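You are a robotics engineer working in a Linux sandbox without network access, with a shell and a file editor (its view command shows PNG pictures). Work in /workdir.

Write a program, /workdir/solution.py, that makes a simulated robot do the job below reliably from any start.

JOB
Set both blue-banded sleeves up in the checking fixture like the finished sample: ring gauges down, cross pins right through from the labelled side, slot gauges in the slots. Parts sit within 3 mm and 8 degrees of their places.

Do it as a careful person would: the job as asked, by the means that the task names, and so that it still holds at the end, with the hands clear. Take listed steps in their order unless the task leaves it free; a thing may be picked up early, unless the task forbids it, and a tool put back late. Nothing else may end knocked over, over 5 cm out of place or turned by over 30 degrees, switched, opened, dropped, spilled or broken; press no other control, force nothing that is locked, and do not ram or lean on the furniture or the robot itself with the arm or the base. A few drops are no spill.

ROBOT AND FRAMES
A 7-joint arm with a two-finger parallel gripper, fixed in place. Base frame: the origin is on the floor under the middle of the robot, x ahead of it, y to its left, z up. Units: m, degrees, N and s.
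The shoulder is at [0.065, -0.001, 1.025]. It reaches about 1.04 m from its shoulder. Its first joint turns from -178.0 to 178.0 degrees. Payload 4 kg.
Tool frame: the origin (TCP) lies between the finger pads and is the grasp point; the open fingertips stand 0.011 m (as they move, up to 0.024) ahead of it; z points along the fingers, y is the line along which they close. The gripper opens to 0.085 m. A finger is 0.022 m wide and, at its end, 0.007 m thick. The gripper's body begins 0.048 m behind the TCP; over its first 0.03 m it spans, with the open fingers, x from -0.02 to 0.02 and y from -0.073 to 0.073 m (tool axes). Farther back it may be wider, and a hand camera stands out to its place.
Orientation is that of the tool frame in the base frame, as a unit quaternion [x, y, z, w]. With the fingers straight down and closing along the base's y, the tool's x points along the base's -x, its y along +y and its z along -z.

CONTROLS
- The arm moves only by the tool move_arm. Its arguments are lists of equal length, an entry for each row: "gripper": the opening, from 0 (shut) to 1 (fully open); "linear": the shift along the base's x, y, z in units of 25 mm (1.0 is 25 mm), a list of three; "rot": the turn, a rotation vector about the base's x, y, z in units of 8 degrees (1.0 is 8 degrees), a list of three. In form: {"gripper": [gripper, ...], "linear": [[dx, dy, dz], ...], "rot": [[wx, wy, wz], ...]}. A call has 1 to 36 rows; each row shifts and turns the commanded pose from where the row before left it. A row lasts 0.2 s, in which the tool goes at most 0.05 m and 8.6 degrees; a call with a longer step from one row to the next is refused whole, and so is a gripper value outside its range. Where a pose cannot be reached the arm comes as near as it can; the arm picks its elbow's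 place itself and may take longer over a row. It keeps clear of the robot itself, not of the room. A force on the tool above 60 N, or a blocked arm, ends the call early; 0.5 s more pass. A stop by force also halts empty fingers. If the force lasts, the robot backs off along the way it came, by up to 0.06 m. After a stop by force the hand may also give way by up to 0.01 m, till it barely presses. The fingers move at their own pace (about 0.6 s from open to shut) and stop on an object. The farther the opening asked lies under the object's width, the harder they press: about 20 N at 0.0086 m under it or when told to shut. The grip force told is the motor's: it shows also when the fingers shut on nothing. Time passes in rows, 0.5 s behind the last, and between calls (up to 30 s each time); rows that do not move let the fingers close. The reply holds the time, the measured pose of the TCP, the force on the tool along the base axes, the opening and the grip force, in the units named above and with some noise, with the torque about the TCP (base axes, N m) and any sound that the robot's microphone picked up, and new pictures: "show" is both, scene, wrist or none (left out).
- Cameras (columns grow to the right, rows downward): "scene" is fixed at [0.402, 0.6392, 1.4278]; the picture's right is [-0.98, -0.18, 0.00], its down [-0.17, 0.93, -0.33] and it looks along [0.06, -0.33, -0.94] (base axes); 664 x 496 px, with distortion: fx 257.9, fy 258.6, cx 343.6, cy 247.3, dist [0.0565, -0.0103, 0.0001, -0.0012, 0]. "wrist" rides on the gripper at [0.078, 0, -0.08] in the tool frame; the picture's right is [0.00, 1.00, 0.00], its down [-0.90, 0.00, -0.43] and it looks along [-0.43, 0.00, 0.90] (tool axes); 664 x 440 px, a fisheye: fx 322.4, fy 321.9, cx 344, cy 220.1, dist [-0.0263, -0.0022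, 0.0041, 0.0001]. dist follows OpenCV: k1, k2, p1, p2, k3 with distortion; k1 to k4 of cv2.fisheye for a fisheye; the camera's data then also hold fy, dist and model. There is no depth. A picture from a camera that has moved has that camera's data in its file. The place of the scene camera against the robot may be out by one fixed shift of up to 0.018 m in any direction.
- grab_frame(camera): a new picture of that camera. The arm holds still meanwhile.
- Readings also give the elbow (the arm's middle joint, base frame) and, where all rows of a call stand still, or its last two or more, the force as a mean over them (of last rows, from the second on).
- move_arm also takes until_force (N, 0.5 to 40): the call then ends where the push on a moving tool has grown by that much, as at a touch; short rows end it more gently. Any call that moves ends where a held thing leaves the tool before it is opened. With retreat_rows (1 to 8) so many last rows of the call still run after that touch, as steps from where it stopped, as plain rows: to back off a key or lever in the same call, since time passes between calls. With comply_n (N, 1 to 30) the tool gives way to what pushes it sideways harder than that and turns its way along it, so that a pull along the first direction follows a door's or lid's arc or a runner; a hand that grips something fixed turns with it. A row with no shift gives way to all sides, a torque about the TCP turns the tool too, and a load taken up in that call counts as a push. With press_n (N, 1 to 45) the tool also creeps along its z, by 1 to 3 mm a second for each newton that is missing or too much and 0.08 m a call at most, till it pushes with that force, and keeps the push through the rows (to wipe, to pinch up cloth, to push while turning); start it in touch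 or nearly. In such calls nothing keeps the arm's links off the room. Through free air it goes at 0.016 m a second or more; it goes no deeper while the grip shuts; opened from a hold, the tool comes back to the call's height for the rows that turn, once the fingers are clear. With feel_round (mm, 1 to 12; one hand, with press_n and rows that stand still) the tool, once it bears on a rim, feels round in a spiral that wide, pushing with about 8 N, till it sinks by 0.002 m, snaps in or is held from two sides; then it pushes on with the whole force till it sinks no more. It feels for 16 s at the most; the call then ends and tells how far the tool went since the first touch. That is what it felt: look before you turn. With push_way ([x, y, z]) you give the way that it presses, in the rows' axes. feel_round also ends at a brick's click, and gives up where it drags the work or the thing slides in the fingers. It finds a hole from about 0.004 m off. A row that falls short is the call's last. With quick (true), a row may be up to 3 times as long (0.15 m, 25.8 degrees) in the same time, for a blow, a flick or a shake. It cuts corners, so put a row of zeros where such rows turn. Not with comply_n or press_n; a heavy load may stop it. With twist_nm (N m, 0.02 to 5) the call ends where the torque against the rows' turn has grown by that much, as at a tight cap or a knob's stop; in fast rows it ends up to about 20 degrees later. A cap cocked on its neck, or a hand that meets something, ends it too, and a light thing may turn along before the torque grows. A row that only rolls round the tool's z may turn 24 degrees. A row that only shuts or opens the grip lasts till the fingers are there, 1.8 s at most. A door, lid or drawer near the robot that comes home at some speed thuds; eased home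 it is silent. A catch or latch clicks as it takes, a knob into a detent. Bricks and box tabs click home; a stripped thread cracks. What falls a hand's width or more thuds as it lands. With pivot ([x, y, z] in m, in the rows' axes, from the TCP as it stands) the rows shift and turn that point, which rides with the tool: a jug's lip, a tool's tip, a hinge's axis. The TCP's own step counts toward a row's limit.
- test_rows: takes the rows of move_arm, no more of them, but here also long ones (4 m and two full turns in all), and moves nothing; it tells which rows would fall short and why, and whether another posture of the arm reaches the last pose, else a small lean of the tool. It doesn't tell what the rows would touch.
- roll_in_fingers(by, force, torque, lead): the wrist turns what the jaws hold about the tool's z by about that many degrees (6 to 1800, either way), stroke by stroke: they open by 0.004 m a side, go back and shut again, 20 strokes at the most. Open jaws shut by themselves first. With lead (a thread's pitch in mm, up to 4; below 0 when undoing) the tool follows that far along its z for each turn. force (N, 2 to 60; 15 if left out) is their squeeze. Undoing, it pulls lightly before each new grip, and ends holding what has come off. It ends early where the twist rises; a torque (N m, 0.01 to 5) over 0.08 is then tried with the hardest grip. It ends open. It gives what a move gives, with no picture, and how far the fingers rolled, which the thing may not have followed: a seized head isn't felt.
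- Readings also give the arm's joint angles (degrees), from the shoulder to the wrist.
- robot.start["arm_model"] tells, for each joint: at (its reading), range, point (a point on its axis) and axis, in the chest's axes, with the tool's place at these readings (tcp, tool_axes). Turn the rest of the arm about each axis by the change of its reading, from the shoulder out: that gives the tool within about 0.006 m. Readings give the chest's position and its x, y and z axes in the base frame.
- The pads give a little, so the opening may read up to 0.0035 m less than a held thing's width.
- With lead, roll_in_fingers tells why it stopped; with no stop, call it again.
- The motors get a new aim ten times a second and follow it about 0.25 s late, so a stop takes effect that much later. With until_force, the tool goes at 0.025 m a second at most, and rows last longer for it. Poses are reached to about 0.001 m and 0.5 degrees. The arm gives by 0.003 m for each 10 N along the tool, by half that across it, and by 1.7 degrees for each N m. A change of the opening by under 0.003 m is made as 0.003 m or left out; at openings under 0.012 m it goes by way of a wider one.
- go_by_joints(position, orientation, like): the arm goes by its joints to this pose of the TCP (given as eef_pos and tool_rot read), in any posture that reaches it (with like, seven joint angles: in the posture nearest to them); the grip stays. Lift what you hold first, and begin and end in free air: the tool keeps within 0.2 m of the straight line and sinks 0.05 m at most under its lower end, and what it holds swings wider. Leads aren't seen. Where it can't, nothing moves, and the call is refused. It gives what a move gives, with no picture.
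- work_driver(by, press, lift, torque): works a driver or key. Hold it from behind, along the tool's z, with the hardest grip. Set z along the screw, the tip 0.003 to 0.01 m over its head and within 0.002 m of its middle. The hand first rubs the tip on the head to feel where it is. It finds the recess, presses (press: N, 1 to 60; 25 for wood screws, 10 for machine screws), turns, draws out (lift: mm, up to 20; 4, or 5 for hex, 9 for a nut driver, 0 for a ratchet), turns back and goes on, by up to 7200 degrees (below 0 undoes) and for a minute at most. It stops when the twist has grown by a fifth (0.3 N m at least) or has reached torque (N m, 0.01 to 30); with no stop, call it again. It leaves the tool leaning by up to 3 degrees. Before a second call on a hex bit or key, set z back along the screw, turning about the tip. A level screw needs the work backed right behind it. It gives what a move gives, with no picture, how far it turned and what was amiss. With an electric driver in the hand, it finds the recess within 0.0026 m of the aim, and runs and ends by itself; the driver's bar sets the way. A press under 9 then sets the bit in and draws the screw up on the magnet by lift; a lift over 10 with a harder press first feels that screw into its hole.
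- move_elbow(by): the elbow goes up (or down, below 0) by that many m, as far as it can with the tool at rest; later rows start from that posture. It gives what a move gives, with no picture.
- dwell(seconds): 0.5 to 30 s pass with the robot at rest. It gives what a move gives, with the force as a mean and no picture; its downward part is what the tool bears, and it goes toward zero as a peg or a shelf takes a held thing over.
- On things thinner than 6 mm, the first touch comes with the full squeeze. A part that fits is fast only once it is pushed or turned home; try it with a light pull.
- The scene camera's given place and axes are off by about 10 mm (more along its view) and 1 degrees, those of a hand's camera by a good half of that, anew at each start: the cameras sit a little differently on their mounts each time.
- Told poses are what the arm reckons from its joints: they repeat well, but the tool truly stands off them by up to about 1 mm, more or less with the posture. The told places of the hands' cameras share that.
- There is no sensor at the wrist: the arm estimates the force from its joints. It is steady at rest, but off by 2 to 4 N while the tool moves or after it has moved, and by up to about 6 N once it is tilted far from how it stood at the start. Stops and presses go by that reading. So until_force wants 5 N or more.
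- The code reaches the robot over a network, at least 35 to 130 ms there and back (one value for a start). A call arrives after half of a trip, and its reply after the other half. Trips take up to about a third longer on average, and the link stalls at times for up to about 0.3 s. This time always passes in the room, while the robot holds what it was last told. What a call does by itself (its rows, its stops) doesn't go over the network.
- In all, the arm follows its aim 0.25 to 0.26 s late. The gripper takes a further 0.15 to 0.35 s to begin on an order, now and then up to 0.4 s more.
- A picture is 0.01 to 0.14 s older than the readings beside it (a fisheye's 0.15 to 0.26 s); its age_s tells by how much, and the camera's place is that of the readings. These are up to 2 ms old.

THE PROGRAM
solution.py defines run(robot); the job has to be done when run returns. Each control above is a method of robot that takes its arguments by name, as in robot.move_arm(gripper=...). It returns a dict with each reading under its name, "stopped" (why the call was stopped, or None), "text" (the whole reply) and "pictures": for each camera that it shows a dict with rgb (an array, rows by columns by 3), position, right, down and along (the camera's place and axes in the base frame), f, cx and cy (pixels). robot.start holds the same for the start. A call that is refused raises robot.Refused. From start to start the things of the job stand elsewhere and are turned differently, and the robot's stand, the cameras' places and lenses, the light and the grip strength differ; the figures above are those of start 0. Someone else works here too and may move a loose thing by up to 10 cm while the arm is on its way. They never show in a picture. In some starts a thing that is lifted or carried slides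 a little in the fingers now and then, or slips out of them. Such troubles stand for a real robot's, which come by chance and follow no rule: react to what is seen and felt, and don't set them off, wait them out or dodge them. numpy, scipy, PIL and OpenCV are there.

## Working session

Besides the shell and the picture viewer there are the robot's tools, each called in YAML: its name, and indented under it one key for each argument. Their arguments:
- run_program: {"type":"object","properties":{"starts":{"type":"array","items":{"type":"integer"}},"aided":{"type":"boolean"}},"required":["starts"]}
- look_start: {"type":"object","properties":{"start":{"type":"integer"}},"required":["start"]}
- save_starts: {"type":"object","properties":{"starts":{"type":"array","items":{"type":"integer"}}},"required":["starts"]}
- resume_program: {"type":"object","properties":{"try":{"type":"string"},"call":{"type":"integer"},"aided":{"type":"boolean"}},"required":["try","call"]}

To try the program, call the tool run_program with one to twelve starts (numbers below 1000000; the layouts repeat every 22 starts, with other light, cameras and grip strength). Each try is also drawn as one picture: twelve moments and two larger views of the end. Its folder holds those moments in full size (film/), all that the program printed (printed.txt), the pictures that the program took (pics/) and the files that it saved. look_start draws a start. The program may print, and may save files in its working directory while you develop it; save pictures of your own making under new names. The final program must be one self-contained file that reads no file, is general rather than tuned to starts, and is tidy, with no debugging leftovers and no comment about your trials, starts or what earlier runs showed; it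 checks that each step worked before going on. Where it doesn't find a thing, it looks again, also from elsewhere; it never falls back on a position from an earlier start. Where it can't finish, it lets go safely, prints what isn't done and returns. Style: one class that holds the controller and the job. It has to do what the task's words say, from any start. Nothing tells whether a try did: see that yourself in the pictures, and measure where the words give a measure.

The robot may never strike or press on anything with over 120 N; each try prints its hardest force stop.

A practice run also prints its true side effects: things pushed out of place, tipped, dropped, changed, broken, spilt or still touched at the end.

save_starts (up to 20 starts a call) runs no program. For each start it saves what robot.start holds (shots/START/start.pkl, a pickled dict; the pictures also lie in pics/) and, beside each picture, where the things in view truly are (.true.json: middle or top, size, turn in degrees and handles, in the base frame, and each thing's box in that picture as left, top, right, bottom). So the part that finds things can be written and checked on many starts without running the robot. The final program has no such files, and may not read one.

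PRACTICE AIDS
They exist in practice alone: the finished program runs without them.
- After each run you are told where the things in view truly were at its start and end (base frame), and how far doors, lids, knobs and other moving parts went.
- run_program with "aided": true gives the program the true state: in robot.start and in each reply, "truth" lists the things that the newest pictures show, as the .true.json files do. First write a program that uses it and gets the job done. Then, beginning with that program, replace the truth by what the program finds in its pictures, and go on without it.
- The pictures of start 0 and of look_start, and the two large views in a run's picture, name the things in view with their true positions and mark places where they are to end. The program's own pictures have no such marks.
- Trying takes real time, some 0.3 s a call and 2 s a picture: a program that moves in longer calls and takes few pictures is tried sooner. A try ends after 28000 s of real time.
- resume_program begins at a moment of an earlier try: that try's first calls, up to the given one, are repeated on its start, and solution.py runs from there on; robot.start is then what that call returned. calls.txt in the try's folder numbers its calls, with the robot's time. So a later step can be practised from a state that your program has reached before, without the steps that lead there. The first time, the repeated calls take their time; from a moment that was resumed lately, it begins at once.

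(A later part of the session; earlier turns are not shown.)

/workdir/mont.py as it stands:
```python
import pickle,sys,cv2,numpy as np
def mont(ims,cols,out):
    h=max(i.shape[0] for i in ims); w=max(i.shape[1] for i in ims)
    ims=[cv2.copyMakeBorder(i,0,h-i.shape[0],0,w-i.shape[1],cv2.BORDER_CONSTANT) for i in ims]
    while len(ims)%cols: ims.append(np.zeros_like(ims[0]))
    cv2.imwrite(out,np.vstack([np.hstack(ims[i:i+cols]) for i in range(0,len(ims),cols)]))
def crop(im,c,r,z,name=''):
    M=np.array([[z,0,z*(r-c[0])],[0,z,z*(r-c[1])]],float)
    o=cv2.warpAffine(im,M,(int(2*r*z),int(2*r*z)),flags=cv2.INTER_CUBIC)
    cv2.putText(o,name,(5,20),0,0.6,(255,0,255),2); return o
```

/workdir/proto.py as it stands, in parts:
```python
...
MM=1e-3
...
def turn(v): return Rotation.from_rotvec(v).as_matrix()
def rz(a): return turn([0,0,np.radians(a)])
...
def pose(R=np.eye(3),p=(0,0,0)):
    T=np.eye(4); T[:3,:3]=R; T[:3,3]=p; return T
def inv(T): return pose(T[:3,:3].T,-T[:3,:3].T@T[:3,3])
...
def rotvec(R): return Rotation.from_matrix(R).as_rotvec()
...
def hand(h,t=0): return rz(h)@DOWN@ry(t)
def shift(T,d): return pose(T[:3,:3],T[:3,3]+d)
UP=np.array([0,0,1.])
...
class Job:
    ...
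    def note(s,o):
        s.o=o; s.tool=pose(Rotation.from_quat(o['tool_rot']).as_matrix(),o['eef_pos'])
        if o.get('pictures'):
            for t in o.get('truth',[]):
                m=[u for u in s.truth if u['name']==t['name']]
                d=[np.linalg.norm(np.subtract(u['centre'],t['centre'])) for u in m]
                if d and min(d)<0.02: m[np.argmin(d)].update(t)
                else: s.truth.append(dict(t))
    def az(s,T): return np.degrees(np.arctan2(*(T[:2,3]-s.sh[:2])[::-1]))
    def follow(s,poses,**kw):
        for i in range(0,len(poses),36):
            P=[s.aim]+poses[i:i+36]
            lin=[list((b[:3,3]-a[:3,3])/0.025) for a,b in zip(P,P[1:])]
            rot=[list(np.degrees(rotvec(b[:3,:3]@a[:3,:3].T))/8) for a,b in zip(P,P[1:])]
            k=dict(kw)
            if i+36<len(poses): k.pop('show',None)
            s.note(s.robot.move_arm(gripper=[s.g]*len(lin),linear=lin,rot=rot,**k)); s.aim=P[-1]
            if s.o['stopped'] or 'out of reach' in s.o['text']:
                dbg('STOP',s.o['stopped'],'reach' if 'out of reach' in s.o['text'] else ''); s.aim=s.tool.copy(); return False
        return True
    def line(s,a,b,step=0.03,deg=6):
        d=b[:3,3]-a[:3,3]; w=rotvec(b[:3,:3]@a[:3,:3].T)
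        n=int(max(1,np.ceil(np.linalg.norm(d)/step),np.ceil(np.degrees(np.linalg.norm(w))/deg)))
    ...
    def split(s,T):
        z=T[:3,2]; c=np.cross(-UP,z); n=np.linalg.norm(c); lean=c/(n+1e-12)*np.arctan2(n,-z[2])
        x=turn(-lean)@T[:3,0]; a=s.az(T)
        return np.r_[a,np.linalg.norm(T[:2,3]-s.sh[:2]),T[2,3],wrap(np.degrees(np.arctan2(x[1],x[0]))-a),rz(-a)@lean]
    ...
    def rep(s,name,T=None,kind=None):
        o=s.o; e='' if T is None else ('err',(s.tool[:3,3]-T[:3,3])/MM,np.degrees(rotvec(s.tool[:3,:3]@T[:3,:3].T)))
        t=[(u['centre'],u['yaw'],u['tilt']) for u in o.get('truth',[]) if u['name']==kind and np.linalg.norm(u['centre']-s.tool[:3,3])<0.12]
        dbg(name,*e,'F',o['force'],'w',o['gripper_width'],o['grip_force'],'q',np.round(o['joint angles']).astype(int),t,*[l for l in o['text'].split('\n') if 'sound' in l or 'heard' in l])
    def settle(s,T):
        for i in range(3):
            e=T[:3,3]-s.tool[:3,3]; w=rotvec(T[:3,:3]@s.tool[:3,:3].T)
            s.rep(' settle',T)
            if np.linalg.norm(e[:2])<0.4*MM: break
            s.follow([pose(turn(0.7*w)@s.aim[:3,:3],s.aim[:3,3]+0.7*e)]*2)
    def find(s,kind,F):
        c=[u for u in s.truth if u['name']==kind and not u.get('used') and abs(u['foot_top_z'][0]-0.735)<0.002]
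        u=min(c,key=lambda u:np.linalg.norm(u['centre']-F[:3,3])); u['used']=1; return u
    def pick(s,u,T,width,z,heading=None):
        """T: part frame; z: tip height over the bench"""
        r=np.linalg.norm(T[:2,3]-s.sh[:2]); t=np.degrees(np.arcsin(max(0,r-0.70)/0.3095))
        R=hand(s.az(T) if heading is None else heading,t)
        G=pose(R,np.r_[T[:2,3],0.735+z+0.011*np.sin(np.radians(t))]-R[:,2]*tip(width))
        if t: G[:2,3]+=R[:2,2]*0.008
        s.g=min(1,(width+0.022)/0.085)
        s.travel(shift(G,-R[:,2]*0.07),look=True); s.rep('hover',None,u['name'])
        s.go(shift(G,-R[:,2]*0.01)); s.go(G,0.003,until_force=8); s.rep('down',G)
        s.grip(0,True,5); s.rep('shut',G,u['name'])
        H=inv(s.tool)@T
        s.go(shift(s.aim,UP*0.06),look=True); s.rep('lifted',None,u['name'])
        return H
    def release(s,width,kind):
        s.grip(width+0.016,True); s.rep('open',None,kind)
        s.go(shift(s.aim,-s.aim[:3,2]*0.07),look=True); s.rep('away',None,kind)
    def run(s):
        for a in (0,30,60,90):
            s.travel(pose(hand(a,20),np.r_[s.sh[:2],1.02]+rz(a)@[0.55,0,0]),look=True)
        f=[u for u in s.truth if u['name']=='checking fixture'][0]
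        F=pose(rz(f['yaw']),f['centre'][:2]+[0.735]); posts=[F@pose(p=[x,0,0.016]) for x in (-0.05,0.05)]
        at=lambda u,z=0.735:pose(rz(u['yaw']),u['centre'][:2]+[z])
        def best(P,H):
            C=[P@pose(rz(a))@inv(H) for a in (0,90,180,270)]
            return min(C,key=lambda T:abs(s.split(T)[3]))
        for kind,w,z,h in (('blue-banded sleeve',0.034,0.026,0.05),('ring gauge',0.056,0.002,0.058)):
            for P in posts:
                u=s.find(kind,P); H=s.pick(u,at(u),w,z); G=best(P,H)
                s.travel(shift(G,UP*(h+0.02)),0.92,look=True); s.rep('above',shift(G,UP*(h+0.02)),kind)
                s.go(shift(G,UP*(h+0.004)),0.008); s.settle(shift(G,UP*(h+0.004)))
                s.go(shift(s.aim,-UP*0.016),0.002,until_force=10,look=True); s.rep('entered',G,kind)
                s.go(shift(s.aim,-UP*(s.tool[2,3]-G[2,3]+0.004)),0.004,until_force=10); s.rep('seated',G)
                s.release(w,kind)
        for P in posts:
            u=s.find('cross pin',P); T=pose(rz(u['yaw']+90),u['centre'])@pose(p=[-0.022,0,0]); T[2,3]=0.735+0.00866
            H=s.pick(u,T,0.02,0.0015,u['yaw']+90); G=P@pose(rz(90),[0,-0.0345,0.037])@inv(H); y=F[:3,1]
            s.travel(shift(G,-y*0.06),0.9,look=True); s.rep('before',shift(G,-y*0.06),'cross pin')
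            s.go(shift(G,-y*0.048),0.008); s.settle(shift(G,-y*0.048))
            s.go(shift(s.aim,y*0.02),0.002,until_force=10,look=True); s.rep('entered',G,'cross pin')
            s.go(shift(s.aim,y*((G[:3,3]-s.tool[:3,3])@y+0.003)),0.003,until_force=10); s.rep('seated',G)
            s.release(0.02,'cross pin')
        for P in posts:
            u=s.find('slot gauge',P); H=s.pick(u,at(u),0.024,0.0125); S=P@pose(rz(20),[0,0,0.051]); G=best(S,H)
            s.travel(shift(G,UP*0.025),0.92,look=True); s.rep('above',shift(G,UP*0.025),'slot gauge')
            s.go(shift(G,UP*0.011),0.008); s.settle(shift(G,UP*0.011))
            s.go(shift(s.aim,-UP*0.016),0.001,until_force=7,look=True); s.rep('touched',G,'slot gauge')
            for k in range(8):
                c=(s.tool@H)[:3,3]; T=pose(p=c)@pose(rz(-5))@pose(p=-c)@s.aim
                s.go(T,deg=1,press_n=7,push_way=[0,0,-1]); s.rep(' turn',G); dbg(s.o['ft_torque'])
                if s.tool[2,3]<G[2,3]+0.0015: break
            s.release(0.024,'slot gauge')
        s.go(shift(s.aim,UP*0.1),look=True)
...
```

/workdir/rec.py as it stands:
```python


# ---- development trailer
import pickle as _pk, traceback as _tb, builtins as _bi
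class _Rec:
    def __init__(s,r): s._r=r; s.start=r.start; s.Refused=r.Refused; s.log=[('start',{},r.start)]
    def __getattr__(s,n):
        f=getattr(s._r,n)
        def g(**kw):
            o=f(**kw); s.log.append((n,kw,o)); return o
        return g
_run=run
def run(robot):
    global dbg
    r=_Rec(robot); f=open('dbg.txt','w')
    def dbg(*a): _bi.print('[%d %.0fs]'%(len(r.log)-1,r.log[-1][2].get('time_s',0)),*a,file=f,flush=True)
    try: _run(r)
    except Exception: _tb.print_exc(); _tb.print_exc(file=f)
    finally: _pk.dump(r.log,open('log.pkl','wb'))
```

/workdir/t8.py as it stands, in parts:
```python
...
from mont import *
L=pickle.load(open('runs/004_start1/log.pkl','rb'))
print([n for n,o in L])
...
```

```bash
cd /workdir && cat runs/007_start0/dbg.txt | cut -c1-230; ls runs/007_start0 runs/007_start0/film
```

```text
[5 22s] hover F [0.8, 0.8, -2.9] w 0.0559 0.0 q [ 57  61  16  49 -20  43  10] [([0.593, 0.659, 0.764], 119.0, 0)]
[7 24s] down err [-0.24 -0.23 -2.12] [-0.12  0.06 -0.18] F [2.9, 1.4, -1.7] w 0.0559 0.1 q [ 55  72  16  38 -20  45   8] []
[8 26s] shut err [-0.34 -0.13 -1.22] [-0.12  0.06 -0.18] F [2.3, 1.9, -1.9] w 0.0344 19.5 q [ 55  72  16  38 -20  45   8] [([0.593, 0.659, 0.764], 119.0, 0)]
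[9 28s] lifted F [1.3, 1.3, -4.0] w 0.0344 20.2 q [ 55  68  16  35 -19  51   7] [([0.593, 0.659, 0.824], 119.0, 0)]
[10 32s] above err [-0.33 -0.19 -1.7 ] [-0.17 -0.04 -0.08] F [1.6, 1.3, -4.6] w 0.0344 19.7 q [ 64  42  29  92 -19  25  -8] [([0.55, 0.42, 0.848], 90.0, 0)]
[11 33s]  settle err [-1.13 -0.29 -1.9 ] [-0.17 -0.04 -0.08] F [1.3, 1.4, -4.7] w 0.0344 19.5 q [ 63  43  28  93 -20  22  -7] []
[12 34s]  settle err [ 0.17  0.11 -0.5 ] [-0.17 -0.04 -0.08] F [1.1, 1.5, -5.0] w 0.0344 19.5 q [ 63  43  28  93 -20  23  -7] []
[13 36s] entered err [ 0.57 -0.09 38.  ] [ 0.27  0.16 -0.08] F [0.0, 1.4, -4.6] w 0.0344 19.9 q [ 62  44  26  94 -21  20  -7] [([0.551, 0.42, 0.818], 90.0, 0)]
[14 39s] seated err [0.07 0.21 0.1 ] [ 0.32 -0.06 -0.09] F [-1.7, -0.3, 1.8] w 0.0344 19.5 q [ 60  48  23  95 -22  15  -6] []
[15 42s] open F [0.2, 1.3, -2.3] w 0.05 0.1 q [ 60  48  23  95 -22  15  -6] [([0.55, 0.42, 0.78], 90.0, 0)]
[16 43s] away F [0.9, 1.0, -1.9] w 0.05 0.0 q [ 66  40  28  99 -19  20  -8] [([0.55, 0.42, 0.78], 90.0, 0)]
[17 48s] hover F [0.1, 0.2, -0.4] w 0.0559 0.1 q [ 26  28  32 115 -21  42  22] [([0.446, 0.023, 0.764], 140.0, 0)]
[19 50s] down err [-0.8  -0.3  -1.42] [-0.11 -0.   -0.02] F [0.9, 0.3, 0.2] w 0.0559 0.0 q [ 21  36  24 118 -28  31  28] []
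[20 52s] shut err [-0.9  -0.3  -1.42] [ 0.    0.   -0.02] F [0.8, 0.4, 0.3] w 0.0344 19.9 q [ 21  36  24 118 -28  31  28] [([0.446, 0.023, 0.764], 140.0, 0)]
[21 54s] lifted F [1.2, 0.8, -3.3] w 0.0344 19.9 q [ 25  29  30 116 -22  41  22] [([0.446, 0.022, 0.824], 140.0, 0)]
[22 58s] above err [-0.4   0.01 -1.3 ] [-0.06 -0.15 -0.  ] F [0.3, 1.1, -5.5] w 0.0344 20.1 q [ 44  47  21  71 -16  64  22] [([0.55, 0.32, 0.849], 180.0, 0)]
[23 59s]  settle err [-0.5   0.11 -1.3 ] [-0.06 -0.15 -0.  ] F [1.2, 0.0, -2.8] w 0.0344 20.1 q [ 43  48  20  72 -17  62  22] []
[24 60s]  settle err [-0.3  -0.69 -0.5 ] [-0.06 -0.15 -0.  ] F [1.2, -0.3, -2.9] w 0.0344 20.2 q [ 43  48  20  72 -17  62  22] []
[25 61s]  settle err [-0.3   0.31 -0.5 ] [-0.13  0.32 -0.11] F [1.9, 0.0, -3.7] w 0.0344 19.8 q [ 43  48  20  72 -17  64  22] []
[27 65s] entered err [-0.3   0.01 38.7 ] [ 0.04 -0.11 -0.11] F [0.7, -0.2, -3.1] w 0.0344 19.8 q [ 43  49  20  73 -17  61  22] [([0.55, 0.42, 0.78], 90.0, 0), ([0.55, 0.32, 0.819], 180.0, 0)]
[28 67s] seated err [-0.    0.41 -0.1 ] [ 0.08 -0.21 -0.11] F [-2.3, -0.1, 6.2] w 0.0344 20.4 q [ 43  52  18  75 -18  56  22] []
[29 70s] open F [0.6, 1.4, -0.4] w 0.05 0.1 q [ 43  52  18  75 -17  56  22] [([0.55, 0.42, 0.78], 90.0, 0), ([0.551, 0.32, 0.78], 180.0, 0)]
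[30 71s] away F [-0.7, 0.3, -1.7] w 0.05 0.0 q [ 43  47  19  72 -15  64  21] [([0.551, 0.32, 0.78], 180.0, 0)]
[31 75s] hover F [1.1, 0.6, -0.7] w 0.0781 0.0 q [ 55  66  17  37 -16  79   6] [([0.498, 0.533, 0.744], -131.0, 0)]
[33 77s] down err [-0.7  -0.8  -1.56] [-0.26  0.    0.02] F [0.0, 0.0, -1.5] w 0.0781 0.1 q [ 55  70  16  41 -16  71   7] []
[34 79s] shut err [-0.6   0.1  -0.46] [0.   0.   0.02] F [0.3, -1.1, 0.8] w 0.0559 20.2 q [ 55  70  16  41 -16  71   7] [([0.498, 0.533, 0.744], -131.0, 0)]
[35 81s] lifted F [-0.1, -0.6, -3.1] w 0.0559 19.6 q [ 56  66  18  38 -17  77   7] [([0.498, 0.533, 0.803], -131.0, 0)]
[36 85s] above err [-0.48 -0.22 -1.6 ] [-0.11 -0.    0.14] F [1.8, 0.6, -3.2] w 0.0559 19.9 q [ 50  57  25  54 -22  73 -27] [([0.55, 0.42, 0.837], 180.0, 0)]
[37 86s]  settle err [-0.38 -0.52 -2.1 ] [-0.11 -0.    0.14] F [0.2, 1.1, -2.1] w 0.0559 20.1 q [ 50  58  25  55 -22  71 -27] []
[38 87s]  settle err [-0.38 -0.22 -0.2 ] [-0.11 -0.    0.14] F [0.5, 0.5, -2.9] w 0.0559 19.8 q [ 50  58  25  55 -22  71 -27] []
[39 88s]  settle err [-0.28  0.68  0.1 ] [-0.11 -0.   -0.32] F [0.2, 1.1, -3.0] w 0.0559 19.8 q [ 50  58  25  55 -22  71 -28] []
[41 92s] entered err [ 0.32  0.18 46.2 ] [0.34 0.12 0.14] F [-0.1, 0.4, -3.5] w 0.0559 19.5 q [ 50  59  24  56 -23  69 -26] [([0.551, 0.421, 0.806], 180.0, 0)]
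[42 95s] seated err [ 0.52  0.48 -0.  ] [0.11 0.   0.02] F [-1.2, -1.3, 4.0] w 0.0559 20.0 q [ 50  62  24  58 -23  64 -26] []
[43 98s] open F [0.7, 0.1, -1.2] w 0.0725 0.0 q [ 50  62  23  58 -23  64 -26] [([0.551, 0.421, 0.76], 180.0, 0)]
[44 100s] away F [1.1, -0.4, -1.8] w 0.0729 0.0 q [ 50  58  24  55 -21  71 -27] [([0.551, 0.421, 0.76], 180.0, 0)]
[45 103s] hover F [-0.3, -0.4, -0.7] w 0.0784 0.1 q [ 26  68  21  32 -20  78   6] [([0.736, 0.265, 0.744], -157.0, 0)]
[47 106s] down err [ 0.67 -2.94 -1.08] [-0.13 -0.13 -0.47] F [-1.1, -3.7, 1.7] w 0.0795 2.0 q [ 26  73  20  34 -20  71   7] []
[48 108s] shut err [  4.47 -13.44   1.52] [-0.2  -0.26 -1.03] F [4.0, -14.1, 4.5] w 0.0559 19.5 q [ 26  72  20  34 -20  71   7] [([0.737, 0.25, 0.744], -160.0, 0)]
[49 110s] lifted F [0.7, 1.1, -3.7] w 0.0559 19.5 q [ 26  70  20  31 -19  78   6] [([0.732, 0.263, 0.8], -159.0, 0)]
[50 113s] above err [-0.24 -0.7  -2.1 ] [ 0.03  0.01 -0.05] F [0.5, -0.4, -3.8] w 0.0559 20.0 q [ 48  46  27  79 -20  56 -20] [([0.545, 0.305, 0.836], 177.0, 0)]
[51 114s]  settle err [-0.24 -0.3  -2.2 ] [ 0.03  0.01 -0.05] F [1.3, -0.9, -2.9] w 0.0559 19.7 q [ 48  47  26  80 -21  54 -20] []
[52 116s] STOP stopped in row 6: the force on the tool changed by as much as was asked; the commanded pose now lies on the row's line, as far along as the tool got 
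[52 116s] entered err [ 0.36  0.2  57.8 ] [ 0.48 -0.23  0.08] F [1.0, -0.7, -1.0] w 0.0559 19.8 q [ 48  47  26  80 -21  54 -20] [([0.545, 0.306, 0.818], 177.0, 1)]
[53 118s] STOP stopped in row 3: the force on the tool changed by as much as was asked; the commanded pose now lies on the row's line, as far along as the tool got 
[53 118s] seated err [ 0.46  0.5  57.3 ] [-0.09  0.24  0.17] F [1.3, 0.2, -2.6] w 0.0559 19.6 q [ 48  47  26  80 -20  55 -20] []
[54 119s] open F [0.6, 0.5, -0.9] w 0.0729 0.0 q [ 48  47  26  80 -20  54 -20] [([0.509, 0.271, 0.753], 114.0, 158)]
[55 121s] away F [-0.8, -0.8, -1.0] w 0.0729 0.1 q [ 49  42  28  76 -18  63 -23] []
[56 127s] hover F [0.3, 1.0, -0.3] w 0.0414 0.1 q [  73   56   53   78  -45   69 -143] [([0.437, 0.398, 0.743], 143.0, 0)]
[58 129s] down err [-1.24 -0.57  1.02] [-0.26  0.   -0.28] F [0.5, 0.0, -0.5] w 0.0414 0.0 q [  72   61   49   80  -49   62 -141] []
[59 132s] shut err [-1.24 -0.57  1.32] [-0.26  0.   -0.38] F [0.6, -0.1, -0.4] w 0.0196 19.9 q [  72   61   49   80  -49   62 -141] [([0.437, 0.398, 0.743], 143.0, 0)]
[60 133s] lifted F [1.1, -0.2, -1.7] w 0.0196 19.8 q [  73   56   53   78  -45   68 -143] [([0.437, 0.398, 0.804], 143.0, 0)]
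[61 139s] before err [-0.3  -1.15  1.56] [ 0.19 -0.14 -0.42] F [1.2, 0.6, -1.9] w 0.0196 19.5 q [ 60  51  25  77 -23  57 -31] [([0.477, 0.418, 0.79], -91.0, 0)]
[62 140s]  settle err [-0.5  -0.75  0.76] [ 0.19 -0.14 -0.42] F [0.3, 1.3, -0.9] w 0.0196 19.5 q [ 58  52  25  75 -23  58 -30] []
[63 141s]  settle err [ 0.2  -0.55  0.56] [ 0.19 -0.25  0.04] F [-0.1, 0.8, -1.0] w 0.0196 19.7 q [ 58  52  25  75 -23  58 -30] []
[64 142s]  settle err [ 0.1  -0.25  0.76] [-0.15  0.09  0.04] F [-0.3, 0.6, -0.3] w 0.0196 20.2 q [ 58  52  25  74 -23  58 -30] []
[65 145s] entered err [-28.3    0.55   0.36] [-0.15 -0.02  0.27] F [0.2, 1.8, -1.9] w 0.0196 20.1 q [ 56  54  25  71 -23  60 -30] [([0.509, 0.42, 0.788], -90.0, 0)]
[66 148s] seated err [-1.2   0.45  0.46] [-0.27  0.43  0.15] F [-5.9, 0.5, 0.8] w 0.0196 19.4 q [ 53  56  24  64 -23  64 -29] []
[67 150s] open F [1.3, 0.7, -0.6] w 0.0363 0.1 q [ 53  56  24  64 -22  64 -29] [([0.536, 0.42, 0.788], -90.0, 2)]
[68 152s] away F [0.4, 0.7, -0.2] w 0.0363 0.1 q [ 53  52  25  60 -20  72 -31] [([0.536, 0.42, 0.788], -90.0, 2)]
[69 157s] hover F [1.7, 0.4, -0.8] w 0.0425 0.1 q [32 38  1 96 -1 46 71] [([0.444, 0.271, 0.743], 40.0, 0)]
[71 159s] STOP stopped in row 4: the force on the tool changed by as much as was asked; the commanded pose now lies on the row's line, as far along as the tool got 
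[71 159s] down err [ 3.43 -1.58 15.12] [ 0.28 -1.11 -0.55] F [-0.3, -0.9, 4.2] w 0.0437 0.5 q [32 43  1 98  0 37 70] []
[72 166s] shut err [ 6.03 -0.18 19.02] [ 0.64 -1.4  -0.72] F [1.2, 0.6, 9.4] w 0.0 9.9 q [32 43  1 98  0 37 70] [([0.444, 0.272, 0.743], 40.0, 0)]
[73 167s] STOP stopped in row 3: the held thing left the tool; the commanded pose is now the measured one 
[73 167s] lifted F [0.7, 0.4, -1.0] w 0.0 15.3 q [32 39  0 97  0 43 70] [([0.444, 0.272, 0.743], 40.0, 0)]
[74 172s] before err [-0.07 -0.14  0.06] [ 0.24  0.1  -0.2 ] F [0.3, -0.4, -1.3] w 0.0 14.9 q [ 54  42  25  92 -20  51 -23] [([0.444, 0.272, 0.743], 40.0, 0)]
[75 173s]  settle err [ 0.63  0.06 -0.14] [ 0.24  0.1  -0.2 ] F [1.7, 0.4, -2.2] w 0.0 15.9 q [ 53  43  25  90 -20  52 -23] []
[76 174s]  settle err [-0.57  0.16 -0.04] [-0.33 -0.01 -0.2 ] F [1.4, 0.5, -1.1] w 0.0 15.5 q [ 54  43  25  90 -19  52 -23] []
[77 174s]  settle err [ 0.33  0.26 -0.04] [0.13 0.11 0.37] F [0.7, -0.3, -1.8] w 0.0 15.6 q [ 53  43  25  90 -20  52 -22] []
[79 179s] entered err [-28.47   0.06   0.06] [-0.22  0.1  -0.09] F [-0.8, -0.2, -0.4] w 0.0 15.5 q [ 52  45  25  86 -19  54 -22] [([0.444, 0.272, 0.743], 40.0, 0)]
[80 181s] seated err [ 3.73 -0.54  0.36] [-0.22  0.1  -0.09] F [0.4, 0.0, 0.0] w 0.0 16.0 q [ 48  48  24  80 -19  57 -21] []
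[81 183s] open F [0.4, 0.0, 0.0] w 0.0359 0.0 q [ 48  48  24  80 -19  57 -21] [([0.536, 0.42, 0.788], -90.0, 3), ([0.444, 0.272, 0.743], 40.0, 0)]
[82 185s] away F [0.4, -0.6, 0.3] w 0.0359 0.0 q [ 49  42  26  76 -17  66 -23] []
[83 188s] hover F [0.3, -0.5, -0.5] w 0.0459 0.1 q [ 62  62  11  42 -10  77   4] [([0.413, 0.577, 0.75], 73.0, 0)]
[85 191s] down err [ 0.    0.   -0.06] [-0.26 -0.01 -0.24] F [0.8, 0.0, -0.7] w 0.0459 0.0 q [ 62  66  11  46 -11  69   5] []
[86 193s] shut err [0.3  0.5  0.44] [-0.2  -0.11 -0.24] F [-0.2, 0.3, -0.3] w 0.0237 20.1 q [ 62  66  11  46 -11  69   5] [([0.413, 0.577, 0.75], 73.0, 0)]
[87 195s] lifted F [0.6, 1.2, -1.3] w 0.0237 19.8 q [ 62  62  11  42 -10  76   4] [([0.413, 0.577, 0.81], 73.0, 0)]
[88 198s] above err [0.72 0.64 0.2 ] [-0.02  0.01  0.29] F [0.6, 1.5, -1.9] w 0.0237 19.5 q [ 48  56  20  52 -17  75 -26] [([0.551, 0.42, 0.843], 20.0, 0)]
[89 199s]  settle err [ 0.92  0.24 -0.1 ] [-0.02  0.01  0.29] F [0.5, 0.7, -1.5] w 0.0237 19.5 q [ 48  57  20  53 -17  73 -26] []
[90 200s]  settle err [0.42 0.04 0.2 ] [-0.02  0.01 -0.28] F [0.7, 0.3, -1.8] w 0.0237 19.7 q [ 48  57  20  53 -17  73 -26] []
[91 201s]  settle err [ 0.32  0.14 -0.1 ] [-0.02  0.01 -0.28] F [0.7, 0.4, -1.8] w 0.0237 20.1 q [ 48  57  20  53 -17  73 -26] []
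[92 205s] STOP stopped in row 15: the force on the tool changed by as much as was asked; the commanded pose now lies on the row's line, as far along as the tool got 
[92 205s] touched err [0.02 0.24 3.7 ] [-0.02  0.01 -0.28] F [-0.4, 0.8, -0.5] w 0.0237 19.7 q [ 48  57  20  54 -17  72 -26] [([0.55, 0.42, 0.821], 20.0, 0)]
[93 206s]  turn err [0.82 0.34 3.8 ] [ 0.21 -0.1  -4.98] F [0.5, -1.3, 4.9] w 0.0237 20.0 q [ 48  57  21  54 -18  72 -30] []
[93 206s] [-0.16, 0.09, 0.03]
[94 208s]  turn err [1.12 0.34 3.7 ] [  0.09  -0.12 -10.02] F [0.6, -0.2, 5.7] w 0.0237 20.1 q [ 49  57  22  54 -19  72 -35] []
[94 208s] [-0.3, 0.24, -0.12]
[95 210s]  turn err [0.82 0.64 3.7 ] [ -0.02  -0.36 -15.07] F [-0.2, 0.2, 6.2] w 0.0237 19.9 q [ 49  57  23  54 -20  72 -40] []
[95 210s] [-0.42, -0.07, -0.16]
[96 211s]  turn err [ 0.22  0.14 -0.2 ] [  0.07   0.1  -19.92] F [0.6, 1.2, 2.1] w 0.0237 20.1 q [ 50  58  24  54 -21  72 -44] []
[96 211s] [-0.25, 0.12, -0.04]
[97 214s] open F [0.8, 1.5, -1.4] w 0.04 0.1 q [ 50  58  24  54 -21  72 -44] [([0.55, 0.42, 0.817], 0.0, 0)]
[98 216s] away F [0.6, -0.2, -0.8] w 0.04 0.0 q [ 49  54  24  48 -19  81 -46] [([0.55, 0.42, 0.817], 0.0, 0)]
[99 220s] hover F [1.8, 0.9, -0.9] w 0.0459 0.0 q [ 26  35  16 102 -13  44  12] [([0.501, 0.119, 0.75], -57.0, 0)]
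[101 222s] down err [-0.1  -0.1  -7.16] [0.   0.   0.02] F [1.3, 0.8, 0.0] w 0.0459 0.1 q [ 23  43  13 105 -15  34  14] []
[102 224s] shut err [-0.1  -0.1  -7.26] [0.   0.   0.02] F [1.3, 0.8, 0.0] w 0.034 20.1 q [ 23  43  13 105 -15  34  14] [([0.501, 0.119, 0.751], -57.0, 1)]
[103 226s] lifted F [0.5, 1.0, -2.1] w 0.034 19.1 q [ 26  36  16 103 -14  43  13] [([0.501, 0.119, 0.811], -57.0, 1)]
[104 229s] above err [-0.28  0.17 -6.7 ] [0.11 0.   0.23] F [0.7, 0.7, -2.3] w 0.034 19.6 q [ 43  48  19  72 -16  62 -20] [([0.55, 0.42, 0.817], 0.0, 0), ([0.549, 0.32, 0.836], -70.0, 1)]
[105 230s]  settle err [-0.38 -0.23 -7.  ] [ 0.   -0.11  0.23] F [0.7, 0.3, -1.5] w 0.034 19.7 q [ 43  49  19  73 -16  60 -20] []
[106 231s]  settle err [-0.28 -0.23 -2.4 ] [0.   0.   0.23] F [0.3, 0.1, -2.7] w 0.034 19.9 q [ 42  49  19  73 -16  61 -20] []
[107 234s] STOP stopped in row 12: the force on the tool changed by as much as was asked; the commanded pose now lies on the row's line, as far along as the tool got 
[107 234s] touched err [0.32 0.07 3.8 ] [0.   0.   0.23] F [1.3, -0.4, -1.2] w 0.034 19.6 q [ 42  49  19  73 -16  61 -20] [([0.55, 0.42, 0.817], 0.0, 0), ([0.55, 0.32, 0.821], -70.0, 1)]
[108 236s]  turn err [1.72 0.77 3.7 ] [-0.22 -0.23 -4.58] F [0.0, -0.1, 6.0] w 0.034 19.8 q [ 43  49  20  72 -17  61 -24] []
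[108 236s] [-0.25, 0.22, -0.09]
[109 237s]  turn err [1.52 0.47 3.7 ] [-0.11 -0.35 -9.97] F [1.8, 0.5, 6.7] w 0.034 20.1 q [ 44  49  21  73 -18  61 -28] []
[109 237s] [-0.27, 0.19, -0.09]
[110 239s]  turn err [1.62 0.27 3.5 ] [ -0.11  -0.23 -14.8 ] F [1.2, 0.2, 6.2] w 0.034 19.8 q [ 44  50  22  73 -19  61 -33] []
[110 239s] [-0.23, 0.0, -0.21]
[111 241s]  turn err [0.42 0.07 0.3 ] [  0.23   0.23 -19.67] F [0.8, 0.8, 4.7] w 0.034 19.7 q [ 44  50  23  73 -20  61 -36] []
[111 241s] [-0.14, 0.39, -0.19]
[112 243s] open F [1.5, 0.9, -0.3] w 0.0403 0.1 q [ 44  50  23  73 -20  61 -36] [([0.55, 0.42, 0.817], 0.0, 0), ([0.55, 0.32, 0.817], -90.0, 0)]
[113 245s] away F [0.0, 0.3, -0.5] w 0.0403 0.0 q [ 45  46  24  68 -18  70 -38] [([0.55, 0.32, 0.817], -90.0, 0)]
runs/007_start0:
calls.txt
dbg.txt
film
film.png
log.pkl
pics
printed.txt
solution.py

runs/007_start0/film:
00_0s.png
01_22s.png
02_39s.png
03_54s.png
04_71s.png
05_92s.png
06_110s.png
07_139s.png
08_166s.png
09_185s.png
10_221s.png
11_247s.png
```

View /workdir/runs/007_start0/film.png

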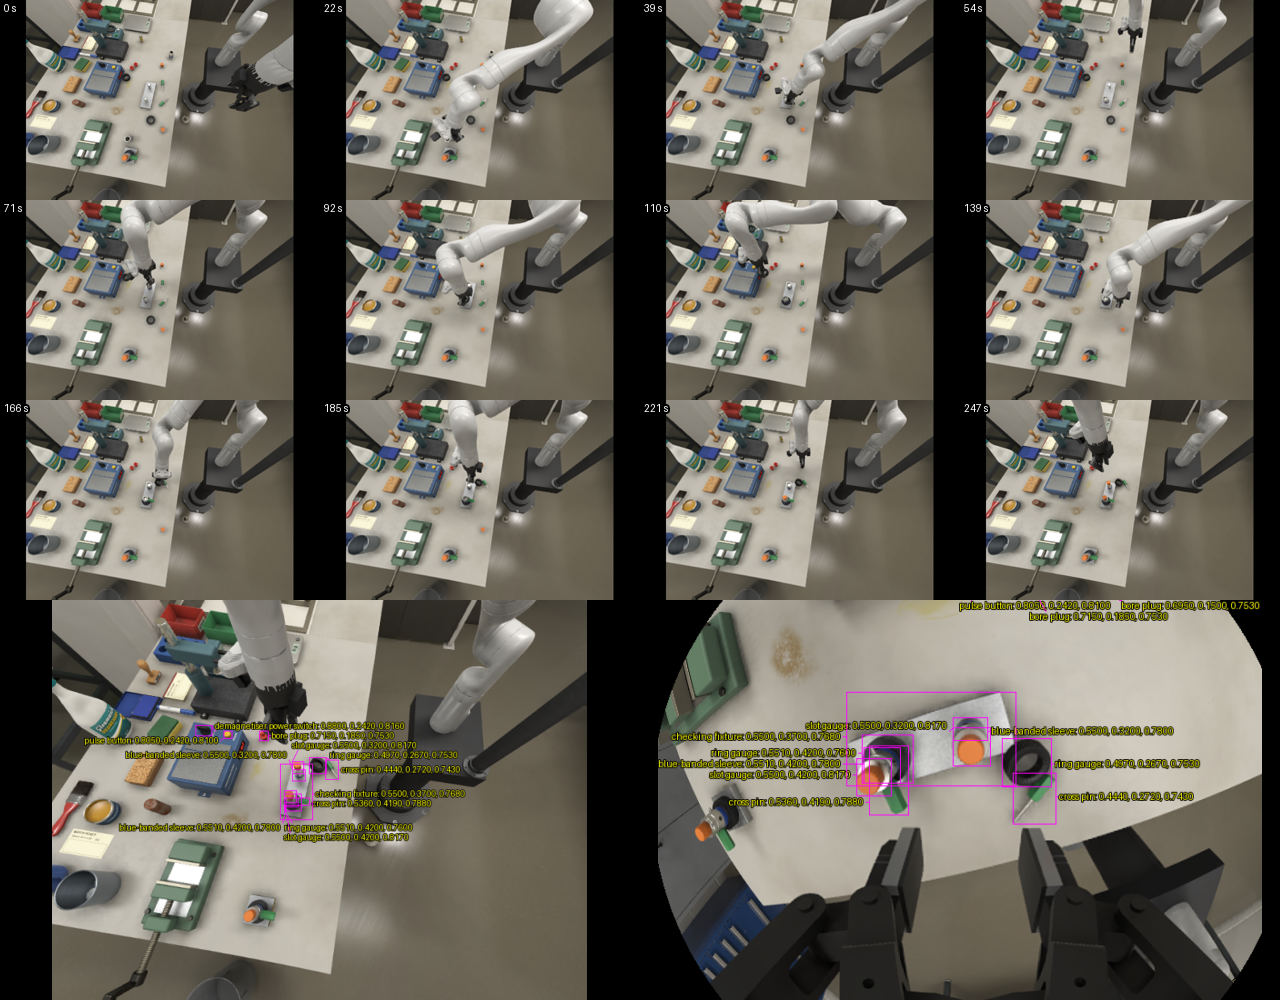

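```bash
cd /workdir && cat > show.py <<'E'
import pickle,sys,cv2,numpy as np,glob
from mont import *
d=glob.glob('runs/'+sys.argv[1]+'*')[0]
L=pickle.load(open(d+'/log.pkl','rb'))
ims=[]
crop_=len(sys.argv)>3
for i in eval(sys.argv[2]):
    while not L[i][2].get('pictures'): i+=1
    im=L[i][2]['pictures']['wrist']['rgb'][:,:,::-1].copy()
    if crop_:
        x0,x1,y0,y1,z=eval(sys.argv[3]); im=cv2.resize(im[y0:y1,x0:x1],None,fx=z,fy=z,interpolation=cv2.INTER_CUBIC)
    cv2.putText(im,str(i),(5,20),0,0.6,(255,0,255),2); ims.append(im)
mont(ims,max(1,1400//ims[0].shape[1]),'v/a.png')
E
python3 show.py 007 "[5,8,10,13,16,34,36,41,45,48,59,61,65,68,86,88]" "(174,514,100,420,1)"
```

```text
(no output)
```

View /workdir/v/a.png

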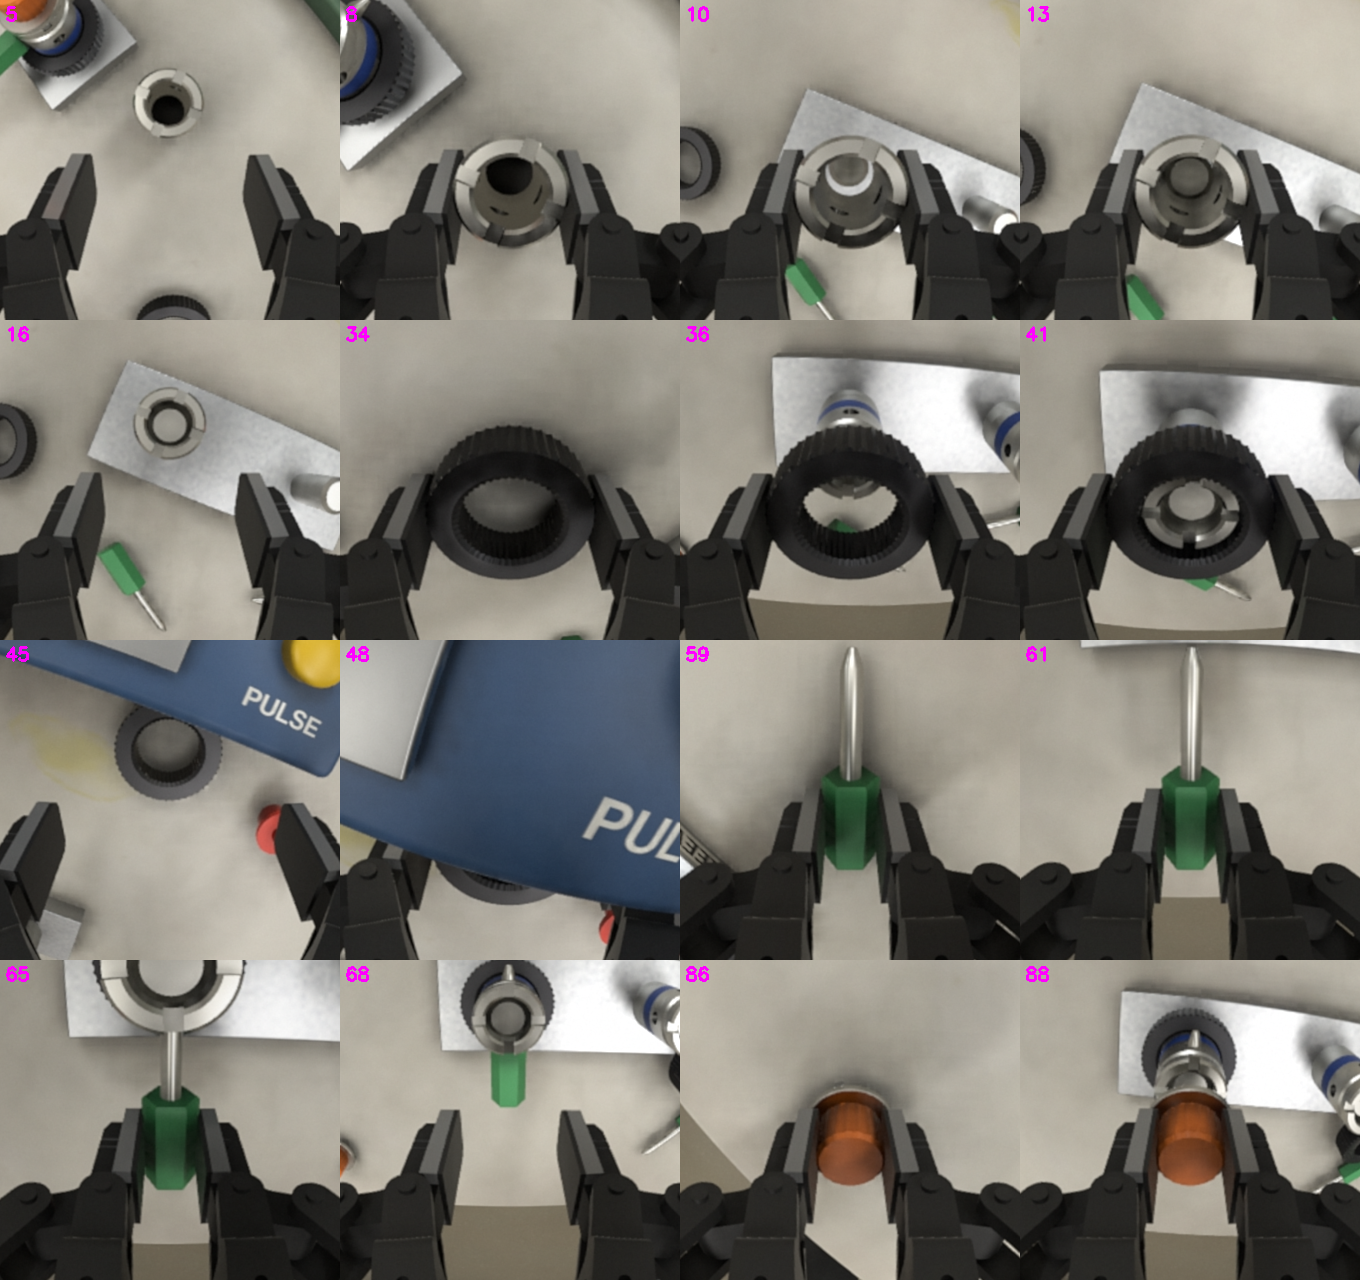

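```bash
cd /workdir && python3 - <<'E'
s=open('proto.py').read()
s=s.replace("""s.aim=s.tool.copy(); return False
""","""s.aim=s.tool.copy(); return False
            e=s.tool[:3,3]-s.aim[:3,3]; k=1 if np.linalg.norm(e)>1.5*MM else 0.6
            s.aim=pose(turn(k*rotvec(s.tool[:3,:3]@s.aim[:3,:3].T))@s.aim[:3,:3],s.aim[:3,3]+k*e)
""")
a=s.index("    def settle"); b=s.index("    def find")
s=s[:a]+'''    def settle(s,T):
        for i in range(3):
            e=T[:3,3]-s.tool[:3,3]
            if np.linalg.norm(e)<0.5*MM: break
            s.follow([T]*2)
        s.rep(' settle%d'%i,T)
    def check(s,u0,H,name):
        t=[u for u in s.o.get('truth',[]) if u['name']==u0['name']]
        c=(s.tool@H@s.off)[:3,3]
        u=min(t,key=lambda u:np.linalg.norm(u['centre']-c),default=None)
        if u is None: dbg('SLIDE',name,'gone'); return
        d=(u['centre']-c)@s.tool[:3,:3]/MM
        if np.linalg.norm(d)>1.5 or u['tilt']>1: dbg('SLIDE',name,u['name'],d,u['tilt'],u['yaw'],s.o['gripper_width'])
'''+s[b:]
s=s.replace("""        R=hand(s.az(T) if heading is None else heading,t)
""","""        if (inv(s.F)@T)[1,3]>0.15: heading=s.split(s.F)[0]*0+np.degrees(np.arctan2(s.F[1,1],s.F[0,1])); t=max(t+5,15)
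        R=hand(s.az(T) if heading is None else heading,t)
""")
s=s.replace("""s.rep('hover',None,u['name'])
""","""s.rep('hover',None,u['name'])
        n=min([v for v in s.o['truth'] if v['name']==u['name']],key=lambda v:np.linalg.norm(np.subtract(v['centre'],c0)))
        d=np.subtract(n['centre'],c0)
        if np.linalg.norm(d)>0.003:
            dbg('MOVED',u['name'],d,n['yaw']-y0); M=pose(p=n['centre'])@pose(rz(n['yaw']-y0))@pose(p=-np.array(c0)); u.update(n)
            return s.pick(u,M@T,width,z,None if heading is None else heading+n['yaw']-y0)
        s.off=inv(T)@pose(p=c0)
""")
s=s.replace("        r=np.linalg.norm(T[:2,3]-s.sh[:2]); t=","        c0=list(u['centre']); y0=u['yaw']\n        r=np.linalg.norm(T[:2,3]-s.sh[:2]); t=")
s=s.replace("s.rep('lifted',None,u['name'])","s.rep('lifted',None,u['name']); s.check(u,H,'lifted')")
s=s.replace("s.rep('above',shift(G,UP*(h+0.02)),kind)","s.rep('above',shift(G,UP*(h+0.02)),kind); s.check(u,H,'above')")
s=s.replace("s.rep('before',shift(G,-y*0.06),'cross pin')","s.rep('before',shift(G,-y*0.06),'cross pin'); s.check(u,H,'before')")
s=s.replace("s.rep('above',shift(G,UP*0.025),'slot gauge')","s.rep('above',shift(G,UP*0.025),'slot gauge'); s.check(u,H,'above')")
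s=s.replace("; posts=[","; s.F=F; posts=[")
open('proto.py','w').write(s)
E
cat proto.py rec.py > solution.py
```

```text
(no output)
```

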